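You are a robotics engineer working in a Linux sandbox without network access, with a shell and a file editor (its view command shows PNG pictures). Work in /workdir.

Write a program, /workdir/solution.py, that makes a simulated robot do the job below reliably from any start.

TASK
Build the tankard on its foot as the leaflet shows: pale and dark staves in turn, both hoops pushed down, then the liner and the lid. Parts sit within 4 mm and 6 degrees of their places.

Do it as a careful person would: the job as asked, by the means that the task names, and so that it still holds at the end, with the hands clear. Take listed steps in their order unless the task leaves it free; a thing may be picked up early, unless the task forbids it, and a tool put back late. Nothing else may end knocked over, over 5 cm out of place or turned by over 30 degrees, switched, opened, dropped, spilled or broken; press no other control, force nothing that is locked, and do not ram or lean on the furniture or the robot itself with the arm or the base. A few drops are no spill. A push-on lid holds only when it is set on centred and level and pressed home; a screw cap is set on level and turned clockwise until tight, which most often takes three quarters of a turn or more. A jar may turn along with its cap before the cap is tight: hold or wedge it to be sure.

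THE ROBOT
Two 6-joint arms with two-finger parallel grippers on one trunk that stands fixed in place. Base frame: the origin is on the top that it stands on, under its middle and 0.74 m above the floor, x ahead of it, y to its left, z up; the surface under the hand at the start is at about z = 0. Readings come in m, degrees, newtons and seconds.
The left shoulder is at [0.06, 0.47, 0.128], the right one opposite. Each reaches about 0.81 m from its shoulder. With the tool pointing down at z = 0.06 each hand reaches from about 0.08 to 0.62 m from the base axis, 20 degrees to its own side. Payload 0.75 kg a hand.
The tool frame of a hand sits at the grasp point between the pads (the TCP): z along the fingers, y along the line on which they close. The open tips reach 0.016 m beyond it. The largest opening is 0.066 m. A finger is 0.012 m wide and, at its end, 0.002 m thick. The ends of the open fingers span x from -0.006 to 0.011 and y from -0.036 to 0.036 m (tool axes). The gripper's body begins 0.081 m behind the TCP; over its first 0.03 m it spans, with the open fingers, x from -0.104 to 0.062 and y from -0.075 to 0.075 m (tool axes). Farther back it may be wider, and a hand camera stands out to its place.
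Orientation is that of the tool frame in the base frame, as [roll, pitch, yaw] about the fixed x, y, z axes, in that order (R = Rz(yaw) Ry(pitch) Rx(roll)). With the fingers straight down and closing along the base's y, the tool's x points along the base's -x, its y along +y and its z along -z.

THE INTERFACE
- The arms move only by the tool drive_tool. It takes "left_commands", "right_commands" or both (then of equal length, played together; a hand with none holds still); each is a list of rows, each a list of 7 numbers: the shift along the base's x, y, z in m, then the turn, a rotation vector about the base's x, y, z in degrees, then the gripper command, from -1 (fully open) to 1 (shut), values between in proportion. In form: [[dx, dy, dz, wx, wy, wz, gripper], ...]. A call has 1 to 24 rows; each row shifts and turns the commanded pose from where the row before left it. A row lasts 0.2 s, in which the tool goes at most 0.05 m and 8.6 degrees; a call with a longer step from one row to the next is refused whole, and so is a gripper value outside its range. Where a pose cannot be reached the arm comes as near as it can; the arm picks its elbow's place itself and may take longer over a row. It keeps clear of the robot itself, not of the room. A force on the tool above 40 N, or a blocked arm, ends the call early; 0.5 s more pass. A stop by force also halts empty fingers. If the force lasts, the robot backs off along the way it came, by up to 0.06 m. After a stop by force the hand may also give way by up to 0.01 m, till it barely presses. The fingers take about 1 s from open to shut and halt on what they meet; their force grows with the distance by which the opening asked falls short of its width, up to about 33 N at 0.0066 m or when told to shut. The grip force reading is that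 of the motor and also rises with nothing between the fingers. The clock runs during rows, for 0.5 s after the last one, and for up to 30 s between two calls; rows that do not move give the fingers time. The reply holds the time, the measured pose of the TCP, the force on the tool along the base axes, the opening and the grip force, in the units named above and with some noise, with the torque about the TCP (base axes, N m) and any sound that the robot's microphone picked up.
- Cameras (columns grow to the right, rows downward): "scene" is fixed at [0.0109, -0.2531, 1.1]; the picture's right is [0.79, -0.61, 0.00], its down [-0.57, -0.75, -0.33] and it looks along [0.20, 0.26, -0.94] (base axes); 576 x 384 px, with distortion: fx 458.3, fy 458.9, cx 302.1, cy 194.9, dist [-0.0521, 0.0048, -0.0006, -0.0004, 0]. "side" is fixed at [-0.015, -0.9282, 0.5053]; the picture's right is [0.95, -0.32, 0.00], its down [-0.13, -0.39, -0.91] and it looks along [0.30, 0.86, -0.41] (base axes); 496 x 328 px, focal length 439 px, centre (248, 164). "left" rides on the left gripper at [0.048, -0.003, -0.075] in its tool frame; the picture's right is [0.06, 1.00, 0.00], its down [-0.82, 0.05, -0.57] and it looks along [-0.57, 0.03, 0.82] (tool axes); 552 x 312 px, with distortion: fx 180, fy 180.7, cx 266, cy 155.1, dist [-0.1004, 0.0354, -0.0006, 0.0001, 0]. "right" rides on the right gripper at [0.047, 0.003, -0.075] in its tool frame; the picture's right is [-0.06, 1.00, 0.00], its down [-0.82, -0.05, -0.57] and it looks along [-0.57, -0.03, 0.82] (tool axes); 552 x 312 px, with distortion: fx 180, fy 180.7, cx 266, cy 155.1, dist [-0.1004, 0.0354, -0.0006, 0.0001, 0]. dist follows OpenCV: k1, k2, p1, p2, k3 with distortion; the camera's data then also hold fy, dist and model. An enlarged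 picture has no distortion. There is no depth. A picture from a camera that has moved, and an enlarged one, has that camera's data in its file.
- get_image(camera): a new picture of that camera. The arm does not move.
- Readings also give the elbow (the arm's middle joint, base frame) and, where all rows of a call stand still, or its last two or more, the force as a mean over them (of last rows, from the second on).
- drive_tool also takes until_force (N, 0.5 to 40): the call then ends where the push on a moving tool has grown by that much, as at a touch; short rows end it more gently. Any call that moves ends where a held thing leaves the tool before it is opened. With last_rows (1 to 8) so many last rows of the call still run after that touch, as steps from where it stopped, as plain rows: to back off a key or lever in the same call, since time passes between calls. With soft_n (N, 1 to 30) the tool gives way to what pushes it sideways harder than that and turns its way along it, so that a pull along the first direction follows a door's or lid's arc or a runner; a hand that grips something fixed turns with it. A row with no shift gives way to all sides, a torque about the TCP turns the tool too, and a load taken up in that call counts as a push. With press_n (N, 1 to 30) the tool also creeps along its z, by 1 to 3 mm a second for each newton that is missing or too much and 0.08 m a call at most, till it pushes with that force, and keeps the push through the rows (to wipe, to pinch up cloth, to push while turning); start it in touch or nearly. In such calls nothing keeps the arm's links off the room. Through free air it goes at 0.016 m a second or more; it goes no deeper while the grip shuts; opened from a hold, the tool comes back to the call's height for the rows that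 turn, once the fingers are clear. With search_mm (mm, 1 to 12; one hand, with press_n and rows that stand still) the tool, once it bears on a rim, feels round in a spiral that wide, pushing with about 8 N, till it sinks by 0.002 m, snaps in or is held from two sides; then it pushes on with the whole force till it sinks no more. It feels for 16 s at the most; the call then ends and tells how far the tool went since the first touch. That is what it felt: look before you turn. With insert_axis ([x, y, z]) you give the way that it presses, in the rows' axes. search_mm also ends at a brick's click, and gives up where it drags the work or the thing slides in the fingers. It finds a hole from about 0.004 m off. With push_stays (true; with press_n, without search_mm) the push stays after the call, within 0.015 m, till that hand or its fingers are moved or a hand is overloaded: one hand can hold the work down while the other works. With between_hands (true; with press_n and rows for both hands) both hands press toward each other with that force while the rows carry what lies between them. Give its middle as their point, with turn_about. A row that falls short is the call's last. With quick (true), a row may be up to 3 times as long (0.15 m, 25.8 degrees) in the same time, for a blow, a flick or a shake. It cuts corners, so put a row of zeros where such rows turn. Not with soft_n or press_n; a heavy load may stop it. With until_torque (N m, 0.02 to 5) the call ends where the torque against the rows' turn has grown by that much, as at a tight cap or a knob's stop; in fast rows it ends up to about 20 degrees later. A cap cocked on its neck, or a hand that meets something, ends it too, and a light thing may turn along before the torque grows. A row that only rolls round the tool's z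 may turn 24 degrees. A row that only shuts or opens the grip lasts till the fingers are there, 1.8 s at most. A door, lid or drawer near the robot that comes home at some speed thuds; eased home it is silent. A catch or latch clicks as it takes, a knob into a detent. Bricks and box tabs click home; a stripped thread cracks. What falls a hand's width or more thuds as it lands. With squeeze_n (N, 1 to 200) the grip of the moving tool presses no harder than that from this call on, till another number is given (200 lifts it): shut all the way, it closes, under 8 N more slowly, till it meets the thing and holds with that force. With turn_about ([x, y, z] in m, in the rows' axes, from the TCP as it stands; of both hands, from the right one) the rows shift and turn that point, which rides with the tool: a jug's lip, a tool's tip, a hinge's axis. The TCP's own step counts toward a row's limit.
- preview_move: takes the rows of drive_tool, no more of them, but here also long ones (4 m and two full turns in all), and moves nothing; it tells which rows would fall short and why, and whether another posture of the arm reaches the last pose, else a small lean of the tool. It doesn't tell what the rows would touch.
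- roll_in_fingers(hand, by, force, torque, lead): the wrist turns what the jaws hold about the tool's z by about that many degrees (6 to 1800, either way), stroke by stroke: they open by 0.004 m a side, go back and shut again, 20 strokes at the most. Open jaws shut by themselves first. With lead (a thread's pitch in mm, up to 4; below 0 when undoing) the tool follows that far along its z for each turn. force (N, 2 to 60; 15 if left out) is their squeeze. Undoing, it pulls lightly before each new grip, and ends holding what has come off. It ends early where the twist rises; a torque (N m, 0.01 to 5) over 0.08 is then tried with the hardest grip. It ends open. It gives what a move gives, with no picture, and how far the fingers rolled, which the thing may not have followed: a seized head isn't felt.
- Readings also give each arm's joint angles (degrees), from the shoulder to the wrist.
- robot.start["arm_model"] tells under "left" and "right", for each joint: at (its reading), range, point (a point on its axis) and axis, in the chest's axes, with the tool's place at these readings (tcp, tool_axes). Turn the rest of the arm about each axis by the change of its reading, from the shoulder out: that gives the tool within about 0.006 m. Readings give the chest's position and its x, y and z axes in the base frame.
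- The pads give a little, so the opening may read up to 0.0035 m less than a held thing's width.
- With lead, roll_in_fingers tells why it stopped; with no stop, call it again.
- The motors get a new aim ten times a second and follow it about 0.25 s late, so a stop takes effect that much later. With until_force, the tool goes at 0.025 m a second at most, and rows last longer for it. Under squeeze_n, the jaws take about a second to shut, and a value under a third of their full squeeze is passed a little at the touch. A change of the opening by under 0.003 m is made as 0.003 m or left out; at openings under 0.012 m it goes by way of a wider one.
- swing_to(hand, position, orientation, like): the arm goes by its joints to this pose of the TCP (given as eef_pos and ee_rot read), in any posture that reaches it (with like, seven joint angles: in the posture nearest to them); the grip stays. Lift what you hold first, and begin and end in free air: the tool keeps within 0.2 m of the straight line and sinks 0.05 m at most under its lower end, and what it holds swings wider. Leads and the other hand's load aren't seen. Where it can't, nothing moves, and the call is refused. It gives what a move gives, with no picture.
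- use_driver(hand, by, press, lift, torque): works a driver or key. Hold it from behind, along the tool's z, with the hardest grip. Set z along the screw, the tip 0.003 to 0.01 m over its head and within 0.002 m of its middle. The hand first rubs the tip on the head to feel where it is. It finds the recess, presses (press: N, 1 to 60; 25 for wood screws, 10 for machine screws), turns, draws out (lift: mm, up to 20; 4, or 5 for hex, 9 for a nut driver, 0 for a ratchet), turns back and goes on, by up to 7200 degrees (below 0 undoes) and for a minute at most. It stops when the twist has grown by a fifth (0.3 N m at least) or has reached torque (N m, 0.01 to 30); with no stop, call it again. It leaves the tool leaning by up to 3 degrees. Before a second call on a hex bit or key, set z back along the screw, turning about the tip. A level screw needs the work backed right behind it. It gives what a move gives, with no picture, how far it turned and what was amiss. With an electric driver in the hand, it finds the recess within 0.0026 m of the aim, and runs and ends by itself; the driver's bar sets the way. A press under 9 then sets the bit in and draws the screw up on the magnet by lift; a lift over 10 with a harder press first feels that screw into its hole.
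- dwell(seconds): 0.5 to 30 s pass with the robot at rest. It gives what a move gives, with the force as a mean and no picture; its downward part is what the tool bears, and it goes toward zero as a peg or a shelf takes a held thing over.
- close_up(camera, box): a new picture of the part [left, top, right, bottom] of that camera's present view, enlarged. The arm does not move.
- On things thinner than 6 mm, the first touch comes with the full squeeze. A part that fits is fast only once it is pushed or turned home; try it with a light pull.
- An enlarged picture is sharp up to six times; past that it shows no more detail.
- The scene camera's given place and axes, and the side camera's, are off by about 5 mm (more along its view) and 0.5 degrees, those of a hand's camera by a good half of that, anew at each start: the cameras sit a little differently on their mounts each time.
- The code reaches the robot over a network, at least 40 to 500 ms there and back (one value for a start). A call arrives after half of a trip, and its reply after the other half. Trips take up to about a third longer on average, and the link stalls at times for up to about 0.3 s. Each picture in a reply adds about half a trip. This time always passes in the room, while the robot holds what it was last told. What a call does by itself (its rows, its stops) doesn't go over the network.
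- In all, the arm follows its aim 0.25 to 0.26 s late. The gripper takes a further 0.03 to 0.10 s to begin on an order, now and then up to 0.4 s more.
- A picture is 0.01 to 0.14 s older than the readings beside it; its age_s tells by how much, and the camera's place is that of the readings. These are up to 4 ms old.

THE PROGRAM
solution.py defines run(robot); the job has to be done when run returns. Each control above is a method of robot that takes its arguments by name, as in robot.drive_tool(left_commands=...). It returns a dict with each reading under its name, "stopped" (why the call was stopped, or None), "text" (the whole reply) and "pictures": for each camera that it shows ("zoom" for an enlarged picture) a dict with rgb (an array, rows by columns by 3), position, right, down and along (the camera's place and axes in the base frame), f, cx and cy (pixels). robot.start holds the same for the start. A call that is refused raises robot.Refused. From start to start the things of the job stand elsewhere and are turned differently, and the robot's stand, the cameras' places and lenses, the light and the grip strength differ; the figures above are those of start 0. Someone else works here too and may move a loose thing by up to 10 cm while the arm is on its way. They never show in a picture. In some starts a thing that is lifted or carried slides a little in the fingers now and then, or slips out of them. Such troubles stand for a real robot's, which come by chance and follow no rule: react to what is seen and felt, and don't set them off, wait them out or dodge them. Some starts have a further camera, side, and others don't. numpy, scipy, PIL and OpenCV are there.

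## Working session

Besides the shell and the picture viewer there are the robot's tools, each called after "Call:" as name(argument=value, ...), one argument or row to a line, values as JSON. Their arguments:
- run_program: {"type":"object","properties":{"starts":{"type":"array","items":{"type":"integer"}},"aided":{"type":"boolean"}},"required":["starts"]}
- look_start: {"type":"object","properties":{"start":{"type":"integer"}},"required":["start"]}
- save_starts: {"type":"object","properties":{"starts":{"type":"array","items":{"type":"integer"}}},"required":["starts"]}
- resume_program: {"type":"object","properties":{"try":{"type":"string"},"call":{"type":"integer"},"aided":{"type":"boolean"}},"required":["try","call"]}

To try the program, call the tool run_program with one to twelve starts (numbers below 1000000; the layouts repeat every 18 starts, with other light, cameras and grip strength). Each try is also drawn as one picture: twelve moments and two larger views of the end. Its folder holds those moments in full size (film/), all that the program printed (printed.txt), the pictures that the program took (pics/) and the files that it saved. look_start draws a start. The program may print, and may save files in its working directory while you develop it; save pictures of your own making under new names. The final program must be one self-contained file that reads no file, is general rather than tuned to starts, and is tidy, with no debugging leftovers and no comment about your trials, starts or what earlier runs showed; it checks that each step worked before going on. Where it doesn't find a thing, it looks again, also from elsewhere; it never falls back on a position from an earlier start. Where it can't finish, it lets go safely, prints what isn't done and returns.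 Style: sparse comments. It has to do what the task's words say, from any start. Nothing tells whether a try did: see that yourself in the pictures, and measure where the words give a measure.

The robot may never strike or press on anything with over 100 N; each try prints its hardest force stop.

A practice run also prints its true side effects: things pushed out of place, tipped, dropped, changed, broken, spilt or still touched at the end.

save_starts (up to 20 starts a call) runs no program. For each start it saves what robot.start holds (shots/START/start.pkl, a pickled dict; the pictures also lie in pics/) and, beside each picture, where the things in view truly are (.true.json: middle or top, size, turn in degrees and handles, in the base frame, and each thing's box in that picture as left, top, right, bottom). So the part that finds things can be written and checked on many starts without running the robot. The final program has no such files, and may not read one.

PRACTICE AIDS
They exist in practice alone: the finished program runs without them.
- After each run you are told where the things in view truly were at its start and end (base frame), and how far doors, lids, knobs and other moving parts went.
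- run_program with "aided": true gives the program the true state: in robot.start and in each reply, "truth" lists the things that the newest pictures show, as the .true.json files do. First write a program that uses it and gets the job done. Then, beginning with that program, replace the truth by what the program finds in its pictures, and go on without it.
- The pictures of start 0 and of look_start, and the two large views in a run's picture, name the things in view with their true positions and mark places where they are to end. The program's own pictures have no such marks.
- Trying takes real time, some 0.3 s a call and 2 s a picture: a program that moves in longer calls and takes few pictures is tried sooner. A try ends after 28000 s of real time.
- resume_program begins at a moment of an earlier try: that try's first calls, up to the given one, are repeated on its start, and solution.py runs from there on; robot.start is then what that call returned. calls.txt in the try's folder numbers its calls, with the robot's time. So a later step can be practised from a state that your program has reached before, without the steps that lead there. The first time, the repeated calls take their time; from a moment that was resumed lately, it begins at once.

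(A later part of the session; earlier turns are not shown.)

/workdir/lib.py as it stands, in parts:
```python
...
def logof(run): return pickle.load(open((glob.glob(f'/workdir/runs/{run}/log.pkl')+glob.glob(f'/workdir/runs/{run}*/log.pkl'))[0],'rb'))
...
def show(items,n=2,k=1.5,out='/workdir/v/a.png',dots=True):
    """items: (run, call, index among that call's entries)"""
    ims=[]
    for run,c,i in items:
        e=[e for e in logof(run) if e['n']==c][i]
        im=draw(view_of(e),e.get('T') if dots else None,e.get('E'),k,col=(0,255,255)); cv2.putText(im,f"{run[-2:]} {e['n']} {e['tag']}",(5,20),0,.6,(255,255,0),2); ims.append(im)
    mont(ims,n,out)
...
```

```bash
cd /workdir && cat dev_tail.py exp_head.py mk.sh mkr.sh st.sh lib.py && ./st.sh 027 && ls runs | tail -15
```

```text
# ---- dev logging
import pickle
LOG=[]
class Rec:
    def __init__(s,robot): s._r=robot; s.start=robot.start; s.Refused=robot.Refused; s.n=0; s.last=None
    def __getattr__(s,name):
        f=getattr(s._r,name)
        def g(**k):
            r=f(**k); s.n+=1
            if 'truth' in r and r.get('pictures'): s.truth=r['truth']
            if r.get('stopped'): note('STOP',name,r['stopped'])
            if 'left_eef_pos' in r:
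                s.last=r
                ex=[l for l in r['text'].split('\n') if not l.startswith(('t:','left','right','chest'))]
                if ex: note('TEXT',ex)
            return r
        return g
REC=None; LINES=[]
def note(*a):
    with np.printoptions(precision=2,suppress=True,linewidth=200):
        LINES.append(f'[{REC.n if REC else 0}] '+' '.join(f'{x:.2f}' if isinstance(x,float) else str(x) for x in a))
def keep(tag,view,**k):
    v=View.__new__(View); v.__dict__.update(view.__dict__); v.rgb=view.rgb.astype(np.uint8)
    LOG.append(dict(tag=tag,n=REC.n,view=v.__dict__,**k))
TRACE=[]; FOOTXY=[]
_read=Arm.read
def _traced(self,reply):
    _read(self,reply)
    if hasattr(self,'command') and not reply['stopped']:
        TRACE.append(np.r_[REC.n,self.sign,self.aim(),self.q,self.force,reply[self.side+'_moment'],self.way,self.load is not None])
Arm.read=_traced
def shape_name(shape): return ([k for k,v in globals().items() if v is shape]+['ring'])[0]
def context(job,arm,shape,spread,but):
    return dict(shape=shape_name(shape),spread=spread,side=arm.sign,hands=[(a.tool(),a.width,a.load and a.load is not shape and shape_name(a.load),a.held) for a in job.arms.values()],things=[(shape_name(s),T) for s,T in job.bench.things(but)])
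def tell(tag,which=None):
    if 'truth' not in REC.start: return
    things=REC.get_image(camera='scene')['truth']
    things=things['things'] if isinstance(things,dict) else things
    if which: return note('TRUTH',tag,[(t['centre'],t['yaw'],t['tilt']) for t in things if which in t['name']])
    if not FOOTXY: FOOTXY.append(FOOT_GUESS[0])
    f=np.r_[FOOTXY[0],0]; out=[]
    st=[t for t in things if 'stave' in t['name'] and norm((np.array(t['centre'])-f)[:2])<0.07]
    if st: out+=[len(st),'staves',(np.mean([t['centre'] for t in st],0)-f)*1e3,'zmax',max(t['centre'][2] for t in st)*1e3,'tilt',max(t['tilt'] for t in st)]
    for t in things:
        if 'stave' not in t['name'] and norm((np.array(t['centre'])-f)[:2])<0.07: out+=['|',t['name'].split()[0],(np.array(t['centre'])-f)*1e3,t['tilt']]+[t['yaw']]*('handle' in t['name'])
    note('TRUTH',tag,*out)
FOOT_GUESS=[]
def set_foot(job):
    p=job.bench.jig[:2,3]; FOOT_GUESS[:]=[np.array([min((.27,.32,.37),key=lambda v:abs(v-p[0])),min((.01,-.04),key=lambda v:abs(v-p[1]))])]
def run(robot):
    global REC
    REC=Rec(robot)
    try: main(REC)
    except Exception:
        import traceback; LINES.append(traceback.format_exc()); print(traceback.format_exc()[-600:])
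    finally:
        open('log.txt','w').write('\n'.join(LINES)+'\n'); pickle.dump(LOG,open('log.pkl','wb')); np.save('trace.npy',np.array(TRACE))
def save_job(job,name='job.pkl'):
    def flat(o):
        return {k:(flat(v) if isinstance(v,View) else v) for k,v in o.__dict__.items() if k not in('robot','rgb','load')}
    d=dict(n=REC.n,todo=job.todo,arms={s:flat(a) for s,a in job.arms.items()},bench=flat(job.bench))
    pickle.dump(d,open(name,'wb'))
def load_job(robot,blob):
    import base64
    d=pickle.loads(base64.b64decode(blob))
    def make(c,x):
        o=c.__new__(c); o.__dict__.update(x); return o
    REC.n=d["n"]; job=Job.__new__(Job); job.robot=robot; job.bench=make(Bench,{'loose':{},'fitted':{},'sway':np.zeros(3),**d['bench']}); job.arms={}; job.todo=d.get('todo',list(PARTS))
    for s,x in d['arms'].items():
        a=job.arms[s]=make(Arm,x); a.lens=make(View,x['lens']); a.robot=robot; a.load=None; a.held=a.sits=None; a.sign=s
    set_foot(job); return job
import pickle
class Dev:
    def __init__(s,robot):
        s.robot=robot; s.r=robot.start; s.cmd={h:read_pose(s.r,h) for h in ('left','right')}; s.g={'left':-1,'right':-1}; s.log=[]
    def move(s,h,T,g=None,step=0.03,still=0,**k):
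        if g is not None: s.g[h]=g
        d=T[:3,3]-s.cmd[h][:3,3]; w=np.degrees(rotvec(T[:3,:3]@s.cmd[h][:3,:3].T))
        n=max(1,int(np.ceil(max(np.linalg.norm(d)/step,np.linalg.norm(w)/8))))
        rows=[list(d/n)+list(w/n)+[s.g[h]]]*n+[[0]*6+[s.g[h]]]*still
        while rows:
            s.r=s.robot.drive_tool(**{h+'_commands':rows[:24]},**k); rows=rows[24:]
        s.cmd[h]=T.copy()
        return s.r
    def shot(s,cam,box=None,tag=''):
        r=s.robot.get_image(camera=cam) if box is None else s.robot.close_up(camera=cam,box=box)
        p=list(r['pictures'].values())[0]
        s.log.append(dict(tag=tag,cam=cam,pic=dict(p),r={k:v for k,v in s.r.items() if k not in('pictures','text')},cmd={k:v.copy() for k,v in s.cmd.items()},truth=r.get('truth')))
    def save(s):
        pickle.dump(s.log,open('log.pkl','wb'))
#!/bin/bash
# dev build: src + experiment file + logging tail
cd /workdir; cat src/*.py $1 dev_tail.py > solution.py; python3 -c "import ast;ast.parse(open('solution.py').read())"
#!/bin/bash
# dev build for resume_program: mkr.sh exp.py job.pkl
cd /workdir; ./mk.sh $1; echo "BLOB='$(base64 -w0 $2)'" >> solution.py
python3 -c "import pickle;print('call',pickle.load(open('$2','rb'))['n'])"
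#!/bin/bash
# one line per start of a run: st.sh 024
for d in /workdir/runs/$1_start*; do echo "${d##*start}: $(grep -c 'settle' $d/log.txt)s $(grep -c 'PUSH' $d/log.txt)p $(grep -c 'DETOUR' $d/log.txt)d $(grep -h 'JAM\|RETRY\|TROUBLE\|STOP\|Error' $d/log.txt | cut -c1-70 | tr '\n' ';') $(grep 'TRUTH \(end\|fail\)' $d/log.txt | sed 's/.*TRUTH//; s/staves.*zmax//; s/  */ /g; s/\.00//g' | cut -c1-170)"; done
import glob,pickle,sys
exec(''.join(open(f).read() for f in sorted(glob.glob('/workdir/src/*.py'))))
from PIL import Image
np.set_printoptions(precision=2,suppress=True,linewidth=200)
class Fake:
    def __init__(s,n): s.start=pickle.load(open(f'/workdir/shots/{n}/start.pkl','rb'))
def view_of(e):
    v=View.__new__(View); v.__dict__.update(e['view']); v.rgb=v.rgb.astype(np.float32); return v
import functools
@functools.lru_cache(8)
def logof(run): return pickle.load(open((glob.glob(f'/workdir/runs/{run}/log.pkl')+glob.glob(f'/workdir/runs/{run}*/log.pkl'))[0],'rb'))
def mont(ims,n,out='/workdir/v/a.png'):
    w=max(i.shape[1] for i in ims);h=max(i.shape[0] for i in ims)
    W=np.zeros((h*((len(ims)+n-1)//n),w*n,3),np.uint8)
    for k,i in enumerate(ims): W[h*(k//n):h*(k//n)+i.shape[0],w*(k%n):w*(k%n)+i.shape[1]]=np.clip(i if i.ndim==3 else i[...,None],0,255)
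    Image.fromarray(W).save(out)
def draw(v,T=None,P=None,k=1,im=None,col=(255,255,0)):
    if im is None: im=cv2.resize(v.rgb.astype(np.uint8),None,fx=k,fy=k,interpolation=cv2.INTER_CUBIC)
    if T is not None:
        X=apply(T,P[:,:3])
        for u in v.pixels(X)[v.shows(X,0)]:
            x,y=np.round((u+.5)*k-.5).astype(int); im[y:y+1+(k>1.5),x:x+1+(k>1.5)]=col
    return im
def note(*a): pass
def keep(*a,**k): pass
def tell(*a): pass
def context(*a): return {}
def resee(e,spread=None,T0=None,shape=None):
    """repeat a logged see()"""
    G=globals(); shape=shape or G[e['shape']]; T0=e['T0'] if T0 is None else T0
    solids=[solid(T,finger_corners(w,s)) for T,w,_,_ in e['hands'] for s in (1,-1)]+[G[n].solid(T@h) for T,_,n,h in e['hands'] if n]+[G[n].solid(T) for n,T in e['things']]
    model=lambda eye: unhidden(shape.edges(eye),eye,solids,e['cam']@T0)
    f=search([view_of(e)],model,T0,e['spread'] if spread is None else spread); f.E=model(inv(f.T)[:3,3]); return f
def sheet(run,n=3,sel=slice(None),k=1,out='/workdir/v/a.png'):
    ims=[]
    for e in logof(run)[sel]:
        im=draw(view_of(e),e.get('T'),e.get('E'),k,col=(0,255,255)); cv2.putText(im,f"{e['n']} {e['tag']}",(5,20),0,.6,(255,255,0),2); ims.append(im)
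    mont(ims,n,out)
import json,time
FOOT={0:(.32,-.04),4:(.32,-.04),17:(.32,-.04),6:(.32,.01),15:(.32,.01),2:(.37,-.04),10:(.37,-.04),14:(.37,-.04),13:(.27,.01),16:(.27,-.04)}
def truth_job(n):
    """job with the staves built and the loose parts at their true places"""
    job=Job(Fake(n)); B=job.bench=Bench(np.eye(4)); f=FOOT.get(n,(.37,.01)); th={}
    B.jig=pose([*f,0])
    for a in job.arms.values(): a.jig=B.jig; a.q=a.joints_for(pose([-0.1,0.33*a.sign,0.22],DOWN))[0]
    B.racked={}; B.standing={a:slot_place(a) for a in ORDER}
    for p in glob.glob(f'/workdir/shots/{n}/pics/*.true.json'):
        for t in json.load(open(p))['things']: th[t['name']]=t
    for name,part in PARTS.items():
        for k,t in th.items():
            if name in k:
                R=rz(rad(t['yaw']))
                if name=='handle hoop': R=R@(ry(rad(-28)) if 20<t['tilt']<40 else rx(np.pi) if t['tilt']>90 else np.eye(3))
                B.loose[name]=pose(np.array(t['centre'])-[*f,0]-R@part.shape.middle,R)
    return job
def show(items,n=2,k=1.5,out='/workdir/v/a.png',dots=True):
    """items: (run, call, index among that call's entries)"""
    ims=[]
    for run,c,i in items:
        e=[e for e in logof(run) if e['n']==c][i]
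        im=draw(view_of(e),e.get('T') if dots else None,e.get('E'),k,col=(0,255,255)); cv2.putText(im,f"{run[-2:]} {e['n']} {e['tag']}",(5,20),0,.6,(255,255,0),2); ims.append(im)
    mont(ims,n,out)
def saved_job(path):
    d=pickle.load(open(path,'rb'))
    def make(c,x):
        o=c.__new__(c); o.__dict__.update(x); return o
    job=Job.__new__(Job); job.bench=make(Bench,d['bench']); job.arms={}
    for s,x in d['arms'].items():
        a=job.arms[s]=make(Arm,x); a.lens=make(View,x['lens']); a.load=None
    return job
38: 113s 2p 1d   end 12 71 tilt 1 | plain [ 1. 1. 52.] 1 | handle [ 0. -20. 83.] 5 -93 | steel [ 2. 0. 88.] 0 | tankard [ 2. 0. 165.] 0
41: 132s 7p 0d [610] RETRY liner it does not go in;  end 12 71 tilt 2 | plain [ 1. 0. 52.] 0 | handle [ 3. -22. 83.] 5 -88 | steel [ 3. -2. 88.] 1 | tankard [ 4. -4. 165.] 1
42: 64s 0p 1d [360] RETRY 150 it does not go in;[377] RETRY 150 the fingers missed it;[385] RETRY 150 the fingers missed it;[393] RETRY 150 the fingers missed it;[401] RETRY 150 the fingers missed it;[401] TROUBLE no stave stands in the slot at 150 degrees;  fail 11 71 tilt 0
 end 11 71 tilt 0
43: 74s 2p 0d   end 12 71 tilt 1 | plain [ 1. 0. 52.] 1 | handle [ 1. -21. 83.] 5 -91 | steel [ 1. -1. 88.] 0 | tankard [ 1. -2. 165.] 0
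44: 91s 2p 0d [396] RETRY plain hoop the plain hoop has been moved;  end 12 71 tilt 1 | plain [ 0. 0. 52.] 1 | handle [ 1. -21. 83.] 4 -90 | steel [ 1. -1. 88.] 0 | tankard [ 2. 0. 165.] 0
45: 26s 0p 0d [105] RETRY 90 the right arm cannot reach;[119] RETRY 90 the right arm cannot reach;[129] RETRY 90 the right arm cannot reach;[141] RETRY 90 the right arm cannot reach;[151] RETRY 90 the right arm cannot reach;[154] TROUBLE no stave stands in the slot at 90 degrees;  fail 2 71 tilt 0
 end 2 71 tilt 0
46: 99s 2p 1d [372] RETRY plain hoop the plain hoop has been moved;[541] STOP drive_tool stopped in row 6 (left hand): the held thing lef;[541] RETRY liner it slipped out of the fingers;  end 12 71 tilt 2 | plain [ 0. 0. 52.] 0 | handle [ 2. -21. 83.] 4 -90 | steel [ 2. -1. 88.] 0 | tankard [ 3. -2. 165.] 0
47: 8s 0p 0d [89] TROUBLE the right arm cannot reach;  fail 2 71 tilt 0
 end 2 71 tilt 0
48: 64s 0p 1d [379] TROUBLE no stave stands in the slot at 150 degrees;  fail 12 80 tilt 8
 end 12 80 tilt 8
49: 84s 2p 1d   end 12 71 tilt 1 | plain [ 0. 0. 52.] 1 | handle [ 1. -20. 86.] 3 -90 | steel [ 2. 0. 88.] 0 | tankard [ 3. -1. 165.] 0
50: 93s 2p 0d   end 12 71 tilt 2 | plain [ 1. 0. 52.] 1 | handle [ 1. -21. 84.] 5 -91 | steel [ 2. -1. 88.] 0 | tankard [ 3. -2. 165.] 0
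51: 123s 7p 1d   end 12 71 tilt 3 | plain [ 2. -2. 52.] 1 | handle [ 2. -24. 83.] 6 -91 | steel [ 2. -4. 88.] 2 | tankard [ 3. -8. 165.] 2
024_start35
025_start0
026_start13
027_start38
027_start41
027_start42
027_start43
027_start44
027_start45
027_start46
027_start47
027_start48
027_start49
027_start50
027_start51
```

```bash
cd /workdir && cat src/c_jig.py src/c_parts.py src/c_shapes.py
```

```text
# ----------------------------------------------------------------- the jig

PLATE_HALF, PLATE_TOP = 0.0698, 0.008
RACK_X, RACK_Y, RACK_HALF, RACK_TOP = 0.005, 0.145, (0.1448, 0.0179), 0.0197
FOOT_RADIUS, RIM_RADIUS, RIM_TOP = 0.0562, 0.0482, 0.0233
BOSS_RADIUS, BOSS_TOP = 0.0345, 0.0241
STAND, STAND_RADIUS, STAND_SHOULDER, STAND_TOP = np.array([-0.035, -0.262, 0]), 0.0493, 0.059, 0.07


def block_outline(middle, half, top, eye, pitch):
    corners = np.array([[-1, -1], [1, -1], [1, 1], [-1, 1]]) * half + middle
    out = []
    for a, b in zip(corners, np.roll(corners, -1, 0)):
        faces_eye = (b - a)[1] * (eye[0] - a[0]) - (b - a)[0] * (eye[1] - a[1]) > 0
        z = 0.0012 if faces_eye else top
        out.append(line([*a, z], [*b, z], round(norm(b - a) / pitch), GREEN_INSIDE))
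    return np.vstack(out)


def foot_edges(eye):
    rim = circle(FOOT_RADIUS, RIM_TOP, 60, GREEN_OUTSIDE)
    side = line([BOSS_RADIUS, -0.007, BOSS_TOP], [BOSS_RADIUS, 0.007, BOSS_TOP], 4, DARK_OUTSIDE)
    return np.vstack([rim[(rim[:, :2] * (eye[:2] - rim[:, :2])).sum(1) < -0.0003], circle(RIM_RADIUS, RIM_TOP, 48, DARK_INSIDE)]
                     + [placed(pose(R=rz(rad(30 * k))), side) for k in range(12)])


def jig_edges(eye):
    racks = [block_outline([RACK_X, y], RACK_HALF, RACK_TOP, eye, 0.005) for y in (RACK_Y, -RACK_Y)]
    return np.vstack([block_outline([0, 0], PLATE_HALF, PLATE_TOP, eye, 0.005), foot_edges(eye), *racks])


def jig_patches(margin):
    """Points on the jig's green tops, and points on what is not green beside them."""
    x, y = [g.ravel() for g in np.mgrid[-0.2:0.201:0.008, -0.2:0.201:0.008]]
    rack = np.maximum(np.abs(x - RACK_X) - RACK_HALF[0], np.abs(np.abs(y) - RACK_Y) - RACK_HALF[1])
    plate = np.maximum(np.maximum(np.abs(x), np.abs(y)) - PLATE_HALF, FOOT_RADIUS - np.hypot(x, y))
    gap = np.minimum(rack, plate)
    P = np.c_[x, y, np.where(rack < plate, RACK_TOP, PLATE_TOP)]
    return P[gap < -0.001], P[(gap > 0.005) & (gap < margin)]


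def jig_scores(view, poses):
    """How well the green in the picture matches the jig at each of these poses in the camera's frame."""
    green = cv2.GaussianBlur(np.clip(greenness(view.rgb) / 0.05, 0, 1), (0, 0), 1.5)
    inside, outside = jig_patches(0.02)
    P = np.vstack([inside, outside])
    weight = np.r_[np.full(len(inside), 1 / len(inside)), np.full(len(outside), -1 / len(outside))]
    out = []
    for chunk in np.array_split(np.array(poses), len(poses) // 200 + 1):
        X = P @ chunk[:, :3, :3].transpose(0, 2, 1) + chunk[:, None, :3, 3]
        out.append((view.colours(view.pixels(X), green) * view.shows(X, 0)) @ weight)
    return np.concatenate(out)


def find_jig(view):
    """The jig's x, y and heading in the base frame from a picture, and how well it matched."""
    to_camera = inv(view.told)
    best = np.array([0.33, 0.0, 0.0])
    for span, step in (((0.2, 0.2, 0.2), (0.016, 0.016, 0.1)), ((0.016, 0.016, 0.06), (0.004, 0.004, 0.02))):
        grid = best + np.array(list(itertools.product(*[np.arange(-a, a + 1e-6, d) for a, d in zip(span, step)])))
        scores = jig_scores(view, [to_camera @ pose([x, y, 0], rz(a)) for x, y, a in grid])
        best = grid[scores.argmax()]
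    return best, scores.max()


# The fingertips' outline in the tool's frame.
TIP_Z, TIP_X, OPEN = 0.016, 0.0035, 0.066
TIPS, NIB = np.array([TIP_X, 0, TIP_Z]), np.array([-0.0014, 0, TIP_Z])


def finger_edges(eye):
    near, far, w = 0.0085, -0.0014, OPEN / 2
    one = np.vstack([line([far, w, TIP_Z], [near, w, TIP_Z], 8, DARK_INSIDE),
                     line([far - 0.0037, w, -0.006], [far - 0.0003, w, 0.014], 10, DARK_INSIDE),
                     line([near, w + 0.0032, 0.015], [near, w + 0.0185, 0.002], 10, DARK_INSIDE)])
    return np.vstack([one * [1, 1, 1, -1, -1, -1, 1], one * [1, -1, 1, 1, -1, 1, 1]])


def finger_corners(width, side, length=0.097):
    s = np.array([0, length]).repeat(4)
    x, back = np.tile([-1, 1], 4), np.tile([0, 0, 1, 1], 2)
    return np.c_[TIP_X + x * (0.005 + 0.28 * s), side * (width / 2 + 0.02 * s + back * (0.002 + 0.33 * s)), TIP_Z - s]


def between(corners, pairs, n):
    return np.vstack([np.linspace(corners[a], corners[b], n) for a, b in pairs])


def hand_points(width):
    """Points on the outside of the hand, in the tool's frame."""
    fingers = [between(finger_corners(width, s), [(k, k + 4) for k in range(4)], 7) for s in (1, -1)]
    body = [[x, y, -0.081] for x in np.linspace(-0.104, 0.062, 7) for y in np.linspace(-0.075, 0.075, 6)]
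    camera = [[x, y, z] for x, z in ((0.036, -0.066), (0.07, -0.058), (0.085, -0.08)) for y in (-0.025, 0, 0.025)]
    wrist = [polar(0.055, a, -0.2) for a in np.arange(6) * np.pi / 3]
    return np.vstack(fingers + [body, camera, wrist])


# --------------------------------------------------------------- the parts

SLOT_RADIUS, GROOVE_FLOOR, RACK_STAVE = 0.0348, 0.008, (0.138, 0.004)
STAVE_LENGTH, STAVE_HALF, TOP_TAPER = 0.125, 0.0092, 0.0006
# A stave's frame lies under the middle of its flat inner face, with x outward.
# Its three sections: thickness, from, to.
STAVE_SECTIONS = ((0.013, 0.002, 0.036), (0.011, 0.036, 0.096), (0.009, 0.096, 0.119))


def stave_point(thickness, angle, z):
    return polar(SLOT_RADIUS + thickness, angle, z) - [SLOT_RADIUS, 0, 0]


STAVE_CORE = np.array([stave_point(t, a, z) for a in (-0.25, 0.25) for t, z in
                       ((0.0015, 0), (0.012, 0), (0.0085, 0.118), (0.006, 0.1247), (0.002, 0.1247))])


def rack_place(side, k):
    return pose([RACK_X + (k - 2.5) * 0.045, side * RACK_STAVE[0], RACK_STAVE[1]], rz(side * np.pi / 2))


def slot_place(angle):
    return pose(polar(SLOT_RADIUS, rad(angle), GROOVE_FLOOR), rz(rad(angle)))


def stave_edges(eye):
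    half, top, out = rad(15), STAVE_LENGTH, []
    sight = eye[:2] + [SLOT_RADIUS, 0]
    facing = np.arctan2(sight[1], sight[0])
    for s in (1, -1):
        def across(inner, outer, z, n):
            return line(stave_point(inner, s * half, z), stave_point(outer, s * half, z), n)

        def upright(thickness, angle, low, high):
            return line(stave_point(thickness, angle, low + 0.002), stave_point(thickness, angle, high - 0.001),
                        int((high - low) / 0.004))

        side = np.sin(s * facing - half) > 0
        if side or eye[0] < 0:
            out.append(upright(0.0012, s * half, 0.002, 0.119))
        for thickness, low, high in STAVE_SECTIONS:
            graze = np.arccos(min(1, (SLOT_RADIUS + thickness) / norm(sight)))
            if side or abs(wrap(s * half - facing)) < graze:
                out.append(upright(thickness, s * half, low, high))
            elif abs(wrap(facing + s * graze)) < half:
                out.append(upright(thickness, facing + s * graze, low, high))
        if side:
            out += [across(0.0025, 0.012, 0.002, 12), across(0.0116, 0.0124, 0.036, 4), across(0.0095, 0.01, 0.096, 4)]
        out.append(across(0.0025, 0.0058, top, 8) - [0, s * TOP_TAPER, 0, 0, 0, 0, 0])
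    rim = [stave_point(0.0064, a, top) for a in np.linspace(-0.22, 0.22, 5)]
    out += [line(a, b, 2) for a, b in zip(rim, rim[1:])] + [line([0.0006, -0.008, top], [0.0006, 0.008, top], 8)]
    return np.vstack(out)


class Profile:
    """A counterclockwise outline in mm in the x-z plane, turned about z or, given a half width, drawn out along y."""
    CELL, LOW = 0.0005, np.array([-0.1, -0.1])

    def __init__(self, outline, kind, half=None):
        self.corners, self.kind, self.half = np.array(outline) / 1000, kind, half
        self.sides = np.roll(self.corners, -1, 0) - self.corners
        self.normals = unit(self.sides[:, ::-1] * [1, -1])
        self.raster = np.zeros((500, 500), np.uint8)
        cv2.fillPoly(self.raster, [np.round((self.corners - self.LOW) / self.CELL).astype(np.int32)], 1)
        self.raster = cv2.erode(self.raster, np.ones((3, 3), np.uint8))
        rows = []
        for (x, z), (dx, dz), before, after in zip(self.corners, self.sides, np.roll(self.normals, 1, 0), self.normals):
            convex = before[0] * after[1] > before[1] * after[0]
            before, after = np.insert(before, 1, 0), np.insert(after, 1, 0)
            if half:
                n = int(np.hypot(dx, dz) / 0.002)
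                rows += [np.r_[e, after, 0, s, 0] for s in (1, -1)
                         for e in line([x, s * half, z], [x + dx, s * half, z + dz], n, kind)]
                rows += [np.r_[e, before, after] for e in line([x, -half, z], [x, half, z], 6 * convex, kind)]
            elif convex and x > 0:
                turns = [rz(a) for a in np.linspace(0, 2 * np.pi, int(x / 0.0005), endpoint=False)]
                rows += [np.r_[R @ [x, 0, z], R[:, 1], kind, R @ before, R @ after] for R in turns]
        self.rows = np.array(rows)

    def holds(self, P):
        x = P[..., 0] if self.half else np.hypot(P[..., 0], P[..., 1])
        i, j = (np.round((v + 0.1) / self.CELL).astype(int).clip(0, 499) for v in (P[..., 2], x))
        return (self.raster[i, j] > 0) & (np.abs(P[..., 1]) < (self.half or 1) - self.CELL)

    def outline(self, eye):
        """The edges at which the surface turns away from the eye, with the body to their left."""
        first, second, sight = self.rows[:, 7:10], self.rows[:, 10:], eye - self.rows[:, :3]
        turning = (first * sight).sum(1) * (second * sight).sum(1) < 0
        edges, outward = [self.rows[turning, :7]], [(first + second)[turning]]
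        for (r, z), (dr, dz) in zip(self.corners, self.sides):
            graze = (r + dr / dz * (eye[2] - z)) / norm(eye[:2]) if dz > 0.003 and not self.half else 1
            for a in np.arctan2(eye[1], eye[0]) + np.array([1, -1]) * np.arccos(graze) if abs(graze) < 1 else ():
                edges.append(line(polar(r, a, z), polar(r + dr, a, z + dz), int(dz / 0.003), self.kind))
                outward.append(np.tile(polar(dz, a, -dr), (len(edges[-1]), 1)))
        edges = np.vstack(edges)
        edges[:, 3:6] *= np.sign((np.cross(edges[:, 3:6], eye - edges[:, :3]) * np.vstack(outward)).sum(1))[:, None]
        return edges


class Shape:
    def __init__(self, *profiles, creases=np.zeros((0, 7))):
        self.profiles, self.creases = profiles, creases
        points = np.vstack([p.rows[:, :3] for p in profiles])
        self.points = points[np.unique(np.round(points / 0.012), axis=0, return_index=True)[1]]
        self.middle, self.top = (points.min(0) + points.max(0)) / 2, UP * points[:, 2].max()
        self.size = norm(points - self.middle, axis=1).max()

    def hides(self, P, eye):
        way = unit(eye - P)
        nearest = ((self.middle - P) * way).sum(1, keepdims=True)
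        near = norm(P + nearest * way - self.middle, axis=1) < self.size
        reach = (nearest[near] + np.arange(-self.size, self.size, 0.002)).clip(0.003)
        out = np.zeros(len(P), bool)
        out[near] = np.any([p.holds(P[near, None] + way[near, None] * reach[..., None]).any(1) for p in self.profiles], 0)
        return out

    def solid(self, T):
        return lambda P, eye: self.hides(apply(inv(T), P), apply(inv(T), eye))

    def edges(self, eye):
        edges = np.vstack([p.outline(eye) for p in self.profiles] + [self.creases])
        return edges[~self.hides(edges[:, :3], eye)]


def band(inner, outer):
    return Profile([(inner, 0.2), (inner + 0.4, -0.2), (outer - 0.4, -0.2), (outer, 0.2), (outer, 15.8), (outer - 0.4, 16.2),
                    (inner + 0.4, 16.2), (inner, 15.8)], ANY)


PLAIN = Shape(band(47.2, 49.3))
HANDLED = Shape(band(45.2, 47.3),
                Profile([(47, 3.1), (70.7, 3.1), (76.2, -2.4), (76.2, -36.2), (70.6, -41.8), (53.4, -41.8), (53.4, -53.7),
                         (76.2, -53.7), (89, -40.9), (89, 3.5), (78, 14.5), (47, 14.5)], ANY, 0.0077))
LINER = Shape(Profile([(0, 0), (31, 0), (33.6, 8), (33.6, 126), (32.6, 127), (31.5, 127), (30.5, 126), (30.5, 4), (0, 4)], ANY),
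              creases=circle(0.0305, 0.1262, 60))
LID = Shape(Profile([(0, 0), (27, 0), (29.5, 8), (39, 8), (39, 14), (8.6, 14), (8.6, 25), (12, 28), (12, 40), (9, 43), (0, 43)], ANY))
STAVE = SimpleNamespace(edges=stave_edges, solid=lambda T: solid(T, STAVE_CORE),
                        points=between(STAVE_CORE, [(0, 4), (1, 2), (5, 9), (6, 7)], 8))
```

```bash
cd /workdir && for s in 42 48; do echo == $s; grep -n 'PLAN\|entry\|seat\|RETRY' runs/027_start$s/log.txt | cut -d: -f2- | cut -c1-130 | tail -24; done
```

```text
== 42
[269] entry [-0.58  0.08 -8.29] [ 0.61 -0.12 -0.71]
[270] seat [-1.   -1.06  0.5  -0.31  0.12  0.09] [  8.6 -20.1   5.1]
[273] PLAN 120 (1, 0) [('left', 120, 0)]
[288] entry [ 2.33 -4.25 -0.31] [-0.64 -0.2   0.06]
[289] entry [ 2.78 -5.47 -0.6 ] [-0.7  -0.18  0.06]
[295] entry [ 0.09 -1.25 -5.44] [ 0.34  0.34 -0.04]
[297] entry [ 0.11 -0.63 -5.19] [ 0.59  0.52 -0.65]
[298] seat [ 1.48  0.68 -0.16  0.13 -0.23 -0.32] [  8.9 -17.1   3.5]
[301] PLAN 150 (-1, 0) [('right', 150, 5)]
[319] entry [-0.58 -1.14 -7.27] [-0.55  0.22  0.01]
[321] entry [-2.26 -4.47 -6.19] [-1.67  0.64  0.67]
[329] entry [-0.88 -1.94 -7.29] [-0.57  0.37  0.12]
[331] entry [-2.35 -6.58 -5.8 ] [-2.16  0.78 -0.01]
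[337] entry [-1.09 -2.58 -9.93] [-0.76  0.53  0.01]
[339] entry [-1.95 -6.46 -8.34] [-2.18  0.5  -0.11]
[349] entry [-0.64 -1.19 -6.28] [-0.35  0.36 -0.01]
[351] entry [-2.13 -7.3  -4.14] [-2.56  0.42 -0.38]
[357] entry [-0.25 -1.57 -6.15] [-0.32  0.23 -0.02]
[359] entry [-2.12 -7.5  -4.18] [-2.45  0.47 -0.32]
[360] RETRY 150 it does not go in
[377] RETRY 150 the fingers missed it
[385] RETRY 150 the fingers missed it
[393] RETRY 150 the fingers missed it
[401] RETRY 150 the fingers missed it
== 48
[232] seat [-0.37  0.68 -0.09  0.01 -0.03  0.3 ] [15.3 24.9  5.9]
[235] PLAN 240 (1, 2) [('left', 240, 15)]
[253] entry [-1.73  1.82 -7.72] [ 0.58  0.63 -0.04]
[255] entry [-1.8   1.27 -7.42] [0.21 0.79 0.33]
[256] seat [ 0.8   1.97  0.04  0.19 -0.03  0.01] [  8.8 -17.4  16.8]
[259] PLAN 210 (-1, 1) [('right', 210, 0)]
[273] entry [ 0.53 -0.81 -8.93] [-0.51  0.25 -0.34]
[275] entry [ 0.43 -1.79 -9.03] [-0.6   0.28 -0.16]
[276] seat [-0.73  0.55  1.22  0.08  0.13  0.17] [14.5 27.2  4.5]
[279] PLAN 180 (1, 1) [('left', 180, 0)]
[295] entry [-0.12  0.94 -5.36] [0.74 0.1  0.2 ]
[297] entry [-0.06  1.67 -7.76] [0.27 0.3  0.72]
[298] seat [-0.2   0.69 -0.23 -0.11  0.12  0.1 ] [  9.  -15.2  18.9]
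[301] PLAN 120 (1, 0) [('left', 120, 0)]
[318] entry [ 1.19  0.94 -6.5 ] [0.75 0.36 0.17]
[320] entry [ 1.43  0.79 -6.43] [0.7  0.45 0.14]
[321] seat [-0.61 -0.56  0.16 -0.12  0.07  0.11] [ 13.9 -21.1   5.2]
[324] PLAN 150 (-1, 0) [('right', 150, 15)]
[341] entry [-0.49 -3.28 -7.22] [-0.78  0.4   0.11]
[343] entry [-2.57 -7.45 -5.6 ] [-2.3   0.63  0.15]
[355] entry [ 0.32 -0.91 -2.69] [0.08 0.13 0.06]
[356] entry [ 0.15 -1.7  -7.29] [-0.33  0.3   0.05]
[358] entry [-4.49 -1.3  -6.49] [0.01 2.04 0.37]
[359] seat [ 2.93 -0.13  9.06 -0.43 -0.25  0.3 ] [11.4 23.   8.2]
```

```bash
cd /workdir && for d in runs/027_start{38,41,43,44,46,49,50,51} runs/024_start*; do echo "${d##*/} $(awk '/PLAN 150/{f=1} /TRUTH staves/{f=0} f' $d/log.txt | grep 'PLAN\|entry\|seat' | sed 's/  */ /g' | cut -d']' -f2- | cut -c1-70 | tr '\n' ';' | cut -c1-330)"; done
```

```text
027_start38  PLAN 150 (-1, 0) [('right', 150, 0)]; entry [ -0.69 -3.04 -10.41] [-1. 0.5 0.06]; entry [-1.39 -4.11 -9.97] [-1.88 0.38 -0.11]; seat [-1.99 0.29 0.73 0.08 0.17 0.05] [11.7 20.1 2.1];
027_start41  PLAN 150 (-1, 0) [('right', 150, 10)]; entry [ -2.24 -3.1 -15.1 ] [-1.04 0.87 0.29]; entry [ -2.13 -3.6 -13.93] [-0.89 0.97 1.64]; seat [ 1.35 -0.15 1.01 -0.15 0.04 -0.04] [16. 25.2 5.8];
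027_start43  PLAN 150 (-1, 0) [('right', 150, 10)]; entry [ -0.77 -2.07 -14.99] [-0.77 0.61 -0.05]; entry [ -1.01 -4.21 -11.47] [-0.3 0.16 0.13]; seat [-0.82 -3.85 3.92 -0.61 0.17 0.2 ] [ 2. 3.4 10.4];
027_start44  PLAN 150 (-1, 0) [('right', 150, 10)]; entry [ -1.2 -1.86 -12.05] [-0.84 0.38 -0.1 ]; entry [ -1.74 -3.02 -11.68] [-1.46 0.81 2.52]; seat [0.19 0.29 0.92 0.02 0.22 0.09] [ 7.2 13.2 0.9];
027_start46  PLAN 150 (-1, 0) [('right', 150, 0)]; entry [ -0.61 -1.41 -13.28] [-0.92 0.7 0.02]; entry [ -0.89 -2.11 -11.51] [-0.9 0.45 -2.56]; seat [-0.38 0.5 2.45 0.02 -0.03 -0.1 ] [ 7.8 13.9 1.7];
027_start49  PLAN 150 (-1, 0) [('right', 150, 0)]; entry [ -0.56 -2.17 -10.95] [-1.15 0.5 0.08]; entry [ -0.37 -4.04 -10.61] [-2.29 0.54 -0.77]; seat [-0.29 -1.23 4.71 -0.49 0.09 -0.27] [ 8. 20.8 10. ];
027_start50  PLAN 150 (-1, 0) [('right', 150, 0)]; entry [-0.11 -3.32 -9.32] [-1.13 0.57 0.17]; entry [-2.59 -5.27 -8.63] [-2.15 1.56 0.06]; entry [-1.5 -3.1 -9.99] [-1.15 0.8 0.15]; entry [ -1.06 -2.99 -10.29] [-1.31 0.45 1.03]; seat [-0.91 -0.71 0.25 -0.26 -0.05 0.07] [ 1.9 3.3 -3.8];
027_start51  PLAN 150 (-1, 0) [('right', 150, 10)]; entry [ -0.99 -2.57 -13.19] [-1.05 0.5 0. ]; entry [-1.07 -5.08 -9.41] [-0.57 -0.06 0.09]; entry [-0.5 0.63 -3.27] [0.18 0.27 0.17]; entry [-0.39 -0.08 -4.49] [-0.03 0.27 0.17]; entry [-2.08 -5.1 -7.36] [-2.28 1.52 -0.63]; entry [ -1.68 -1.37 -13.11] [-0.97 0.69 -0.04]; entry [ -0.37 -1.79
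024_start20  PLAN 150 (-1, 0) [('right', 150, 0)]; entry [-0.46 -1.86 -8.36] [-0.47 0.31 0.11]; entry [-0.87 -1.98 -8.93] [-0.5 0.53 -1.05]; seat [ 0.2 1.59 1.66 0.2 0.11 -0.36] [13.5 23.8 4.8];
024_start23 
024_start24  PLAN 150 (-1, 0) [('right', 150, 5)]; entry [-0.8 -1.89 -9.54] [-0.75 0.57 0.07]; entry [-2.27 -4.68 -8.42] [-1.71 1.2 -0.21]; entry [ -1.5 -1.56 -10.33] [-0.81 0.63 0.08]; entry [-1.58 -4.51 -9.54] [-1.85 0.72 0.18]; seat [-1.17 0.02 1.17 -0.15 0.1 0.07] [ 9.8 22.2 3.3];
024_start25 
024_start26 
024_start27 
024_start32  PLAN 150 (-1, 0) [('right', 150, 0)]; entry [-0.57 -0.81 -6.77] [-0.13 0.33 -0.07]; entry [-0.76 -1.07 -7.2 ] [-0.17 0.69 -0.74]; seat [-0.05 0.35 0.18 0.01 0.19 -0.03] [14. 21.1 3.6];
024_start34  PLAN 150 (-1, 0) [('right', 150, 0)]; entry [ -0.68 -1.8 -10.27] [-0.95 0.58 0.13]; entry [ -1.03 -1.58 -10.22] [-0.9 0.85 0.07]; seat [ 0.1 0.26 -0.46 0.05 0.2 0.11] [ 7.1 15.9 1.3];
024_start35  PLAN 150 (-1, 0) [('right', 150, 0)]; entry [-0.39 -2.22 -8.68] [-0.69 0.5 -0.27]; entry [-1.61 -4.44 -8.24] [-1.56 1.12 -0. ]; seat [-0.27 0.33 0.39 0.12 0.14 0.09] [ 9.5 19. 4. ];
```

```bash
cd /workdir && awk '/PLAN 150/{f=1} f' runs/027_start42/log.txt | sed 's/  */ /g' | cut -c1-130 | head -34; echo; awk '/PLAN 150/{f=1} f' runs/027_start48/log.txt | sed 's/  */ /g' | cut -c1-130 | sed -n '8,40p'
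```

```text
[301] PLAN 150 (-1, 0) [('right', 150, 5)]
[306] fix right (155, 0.89) [ 0.22 0.2 0.11 -0.06 0.1 -0.08]
[308] settle [-0.24 0.44 -0. ] 0.74 [ 0.02 -0.12 0.01 0.09 0.05 -0.07] [1 1 1 1 1 1]
[309] width 7.80 [-0.62 -0.06 -0.36]
[313] see right 121 0.90 [-0.32 1.06 0.24 -0. 0.13 -0.42]
[314] fix right (179, 0.69) [0.05 0.36 0.2 0. 0.03 0. ]
[316] settle [ 0.61 -0.09 0. ] 8.20 [-0.09 -0.3 0.51 0.15 -0.5 -0.22] [1 1 1 1 1 1]
[317] settle [ 0.28 -2.52 0. ] 6.14 [-0.31 0.28 -0.15 0.08 0.07 -0.4 ] [0 1 1 0 1 0]
[318] settle [-0.19 0.58 0. ] 5.73 [ 0.03 0. 0.42 0.06 -0.29 -0.05] [1 0 0 1 0 1]
[319] entry [-0.58 -1.14 -7.27] [-0.55 0.22 0.01]
[320] see right 76 0.84 [0.1 3.7 1.13 1.17 0.17 0.69]
[321] fix right (160, 0.68) [-0.06 -0.24 -0.05 0.03 -0.01 0.03]
[321] entry [-2.26 -4.47 -6.19] [-1.67 0.64 0.67]
[323] see right 113 0.88 [ 0.61 -3.21 -0.41 -1.38 -0.21 -0.41]
[324] fix right (181, 0.65) [ 0.08 0.66 0.26 -0.03 0.05 -0.08]
[326] settle [1.53 1.99 0.01] 9.14 [ 0.08 -0.19 0.16 0.22 -0.4 -0.07] [1 1 1 1 1 1]
[327] settle [-0.99 -0.93 0. ] 6.05 [-0.04 -0.01 0.37 -0.09 -0.11 -0.16] [1 1 1 1 1 1]
[328] settle [-0.41 0.12 0. ] 6.32 [ 0.02 -0. 0.32 -0.01 -0.17 -0.08] [1 1 1 1 1 1]
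[329] entry [-0.88 -1.94 -7.29] [-0.57 0.37 0.12]
[330] see right 67 0.74 [-0.58 4.97 1.29 1.6 0.43 -0.06]
[331] fix right (167, 0.69) [-0.16 -0.44 -0.2 0.02 -0.04 0.06]
[331] entry [-2.35 -6.58 -5.8 ] [-2.16 0.78 -0.01]
[333] see right 121 0.94 [ 1.85 -4.8 -0.6 -2.06 -0.67 0.17]
[334] fix right (185, 0.69) [-0.03 0.17 0.29 0. 0.03 -0.06]
[336] settle [-0.48 0.57 0. ] 6.96 [ 0.12 -0.14 0.45 -0.1 -0.26 0. ] [1 1 1 1 1 1]
[337] entry [-1.09 -2.58 -9.93] [-0.76 0.53 0.01]
[338] see right 71 0.78 [-1.18 3.69 1.51 1.21 0.74 -0.11]
[339] fix right (167, 0.68) [ 0.12 -0.02 -0.22 -0. 0. 0.02]
[339] entry [-1.95 -6.46 -8.34] [-2.18 0.5 -0.11]
[341] see right 116 0.90 [ 2.15 -4.79 -0.64 -2.09 -0.66 0.27]
[342] fix right (184, 0.68) [-0.08 -0.14 0.35 0.02 0.03 -0.01]
[344] settle [ 0.14 -0.79 0. ] 7.36 [-0.07 -0.12 0.34 -0.03 -0.28 0.04] [1 1 1 1 1 1]
[345] settle [0.83 0.67 0. ] 6.93 [ 0.09 -0.38 0.9 -0.04 -0.82 0.1 ] [1 0 0 1 0 1]
[346] settle [0.18 0.85 0.01] 10.20 [-0.08 -0.12 -0.19 0.28 0.11 -0.01] [1 1 1 1 1 1]

[340] settle [-0.13 0.07 0. ] 9.10 [ 0.21 -0.04 -0.12 -0.39 0.12 0.13] [1 0 0 1 0 1]
[341] entry [-0.49 -3.28 -7.22] [-0.78 0.4 0.11]
[342] see right 60 0.68 [-0.27 4.53 1.57 1.4 0.55 0.06]
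[343] fix right (173, 0.75) [ 0.07 -0.01 -0.07 0.01 0.01 0.02]
[343] entry [-2.57 -7.45 -5.6 ] [-2.3 0.63 0.15]
[345] see right 117 0.92 [ 1.39 -7.01 -0.83 -2.81 -0.07 -0.14]
[346] fix right (150, 0.68) [-0.09 -0.05 0. 0.01 -0.01 0.01]
[348] settle [-0.9 4.46 0. ] 8.77 [ 0.25 -0.19 0.19 0.36 0.02 -0.15] [1 1 1 1 1 1]
[349] settle [1.15 2.23 0. ] 8.30 [ 0.2 0.07 -0.14 0.03 -0.09 0.25] [1 1 1 1 1 1]
[350] settle [-0.52 -1.55 0. ] 8.67 [-0.13 -0.05 -0.04 -0.07 0.12 0.15] [1 1 1 1 1 1]
[351] settle [-0.82 -0.27 0. ] 6.88 [-0.03 -0.27 0.69 -0.03 -0.39 0.25] [1 0 0 1 0 1]
[352] settle [-2.15 -1.02 0. ] 7.82 [-0.22 0.15 -0.3 0.21 0.63 -0.13] [0 1 1 0 1 0]
[353] settle [ 3.42 -0.93 0. ] 8.19 [-0.06 0.34 -0.56 -0.04 -0.19 -0.06] [1 1 1 1 1 1]
[354] settle [-0.07 0.3 0. ] 6.41 [-0.03 -0.25 0.76 0.11 -0.58 -0.05] [1 1 1 1 1 1]
[355] entry [ 0.32 -0.91 -2.69] [0.08 0.13 0.06]
[356] entry [ 0.15 -1.7 -7.29] [-0.33 0.3 0.05]
[357] see right 70 0.84 [ 4.31 1.91 0.42 0.58 -1.66 0.32]
[358] fix right (147, 0.67) [ 0. -0.1 -0.18 -0.01 -0.01 0. ]
[358] entry [-4.49 -1.3 -6.49] [0.01 2.04 0.37]
[359] seat [ 2.93 -0.13 9.06 -0.43 -0.25 0.3 ] [11.4 23. 8.2]
[363] see right 40 0.42 [ 0.06 0.4 -0.87 1.63 -0.08 -0.15]
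[366] fix right (271, 0.91) [ 0.39 -0.03 0.16 0. 0.05 -0.03]
[367] see right 35 0.36 [ 0.26 1.33 0.41 -0.19 -4.19 -1.1 ]
[369] fix right (196, 0.8) [-0.06 -0.79 0.14 -0.02 -0.04 0.02]
[370] see right 25 0.43 [ 0.32 1.66 -0.08 2.54 -0.5 0.53]
[372] fix right (273, 0.87) [ 0.77 0.19 -0.41 0. -0.02 -0.12]
[373] see right 19 0.43 [ 0.19 0.51 -0.31 -0.5 0.62 0.2 ]
[375] fix right (164, 0.69) [ 0.42 -0.45 -0.12 0.11 -0.07 0.12]
[376] see right 27 0.43 [-0.18 -1.04 0.28 1.68 -2.49 0.16]
[378] fix right (144, 0.73) [ 0.19 -0.01 0.28 -0.01 0.02 -0.03]
[379] see right 38 0.40 [-0.24 -0.17 0.19 -0.07 -3.95 -0.35]
[379] TROUBLE no stave stands in the slot at 150 degrees
[380] TRUTH fail 12 staves [ 4.42 -2.75 76. ] zmax 80.00 tilt 8
```

```bash
cd /workdir && export OMP_NUM_THREADS=1 && cat > t26.py <<'E'
from lib import *
L=logof('027_start42')
print([(e['n'],e['tag']) for e in L if 310<e['n']<335])
show([('027_start42',c,0) for c in [e['n'] for e in L if e['tag']=='see' and 310<e['n']<335][:4]],2,1.4)
E
python3 t26.py
```

```text
[(313, 'see'), (314, 'fix'), (320, 'see'), (321, 'fix'), (323, 'see'), (324, 'fix'), (330, 'see'), (331, 'fix'), (333, 'see'), (334, 'fix')]
```

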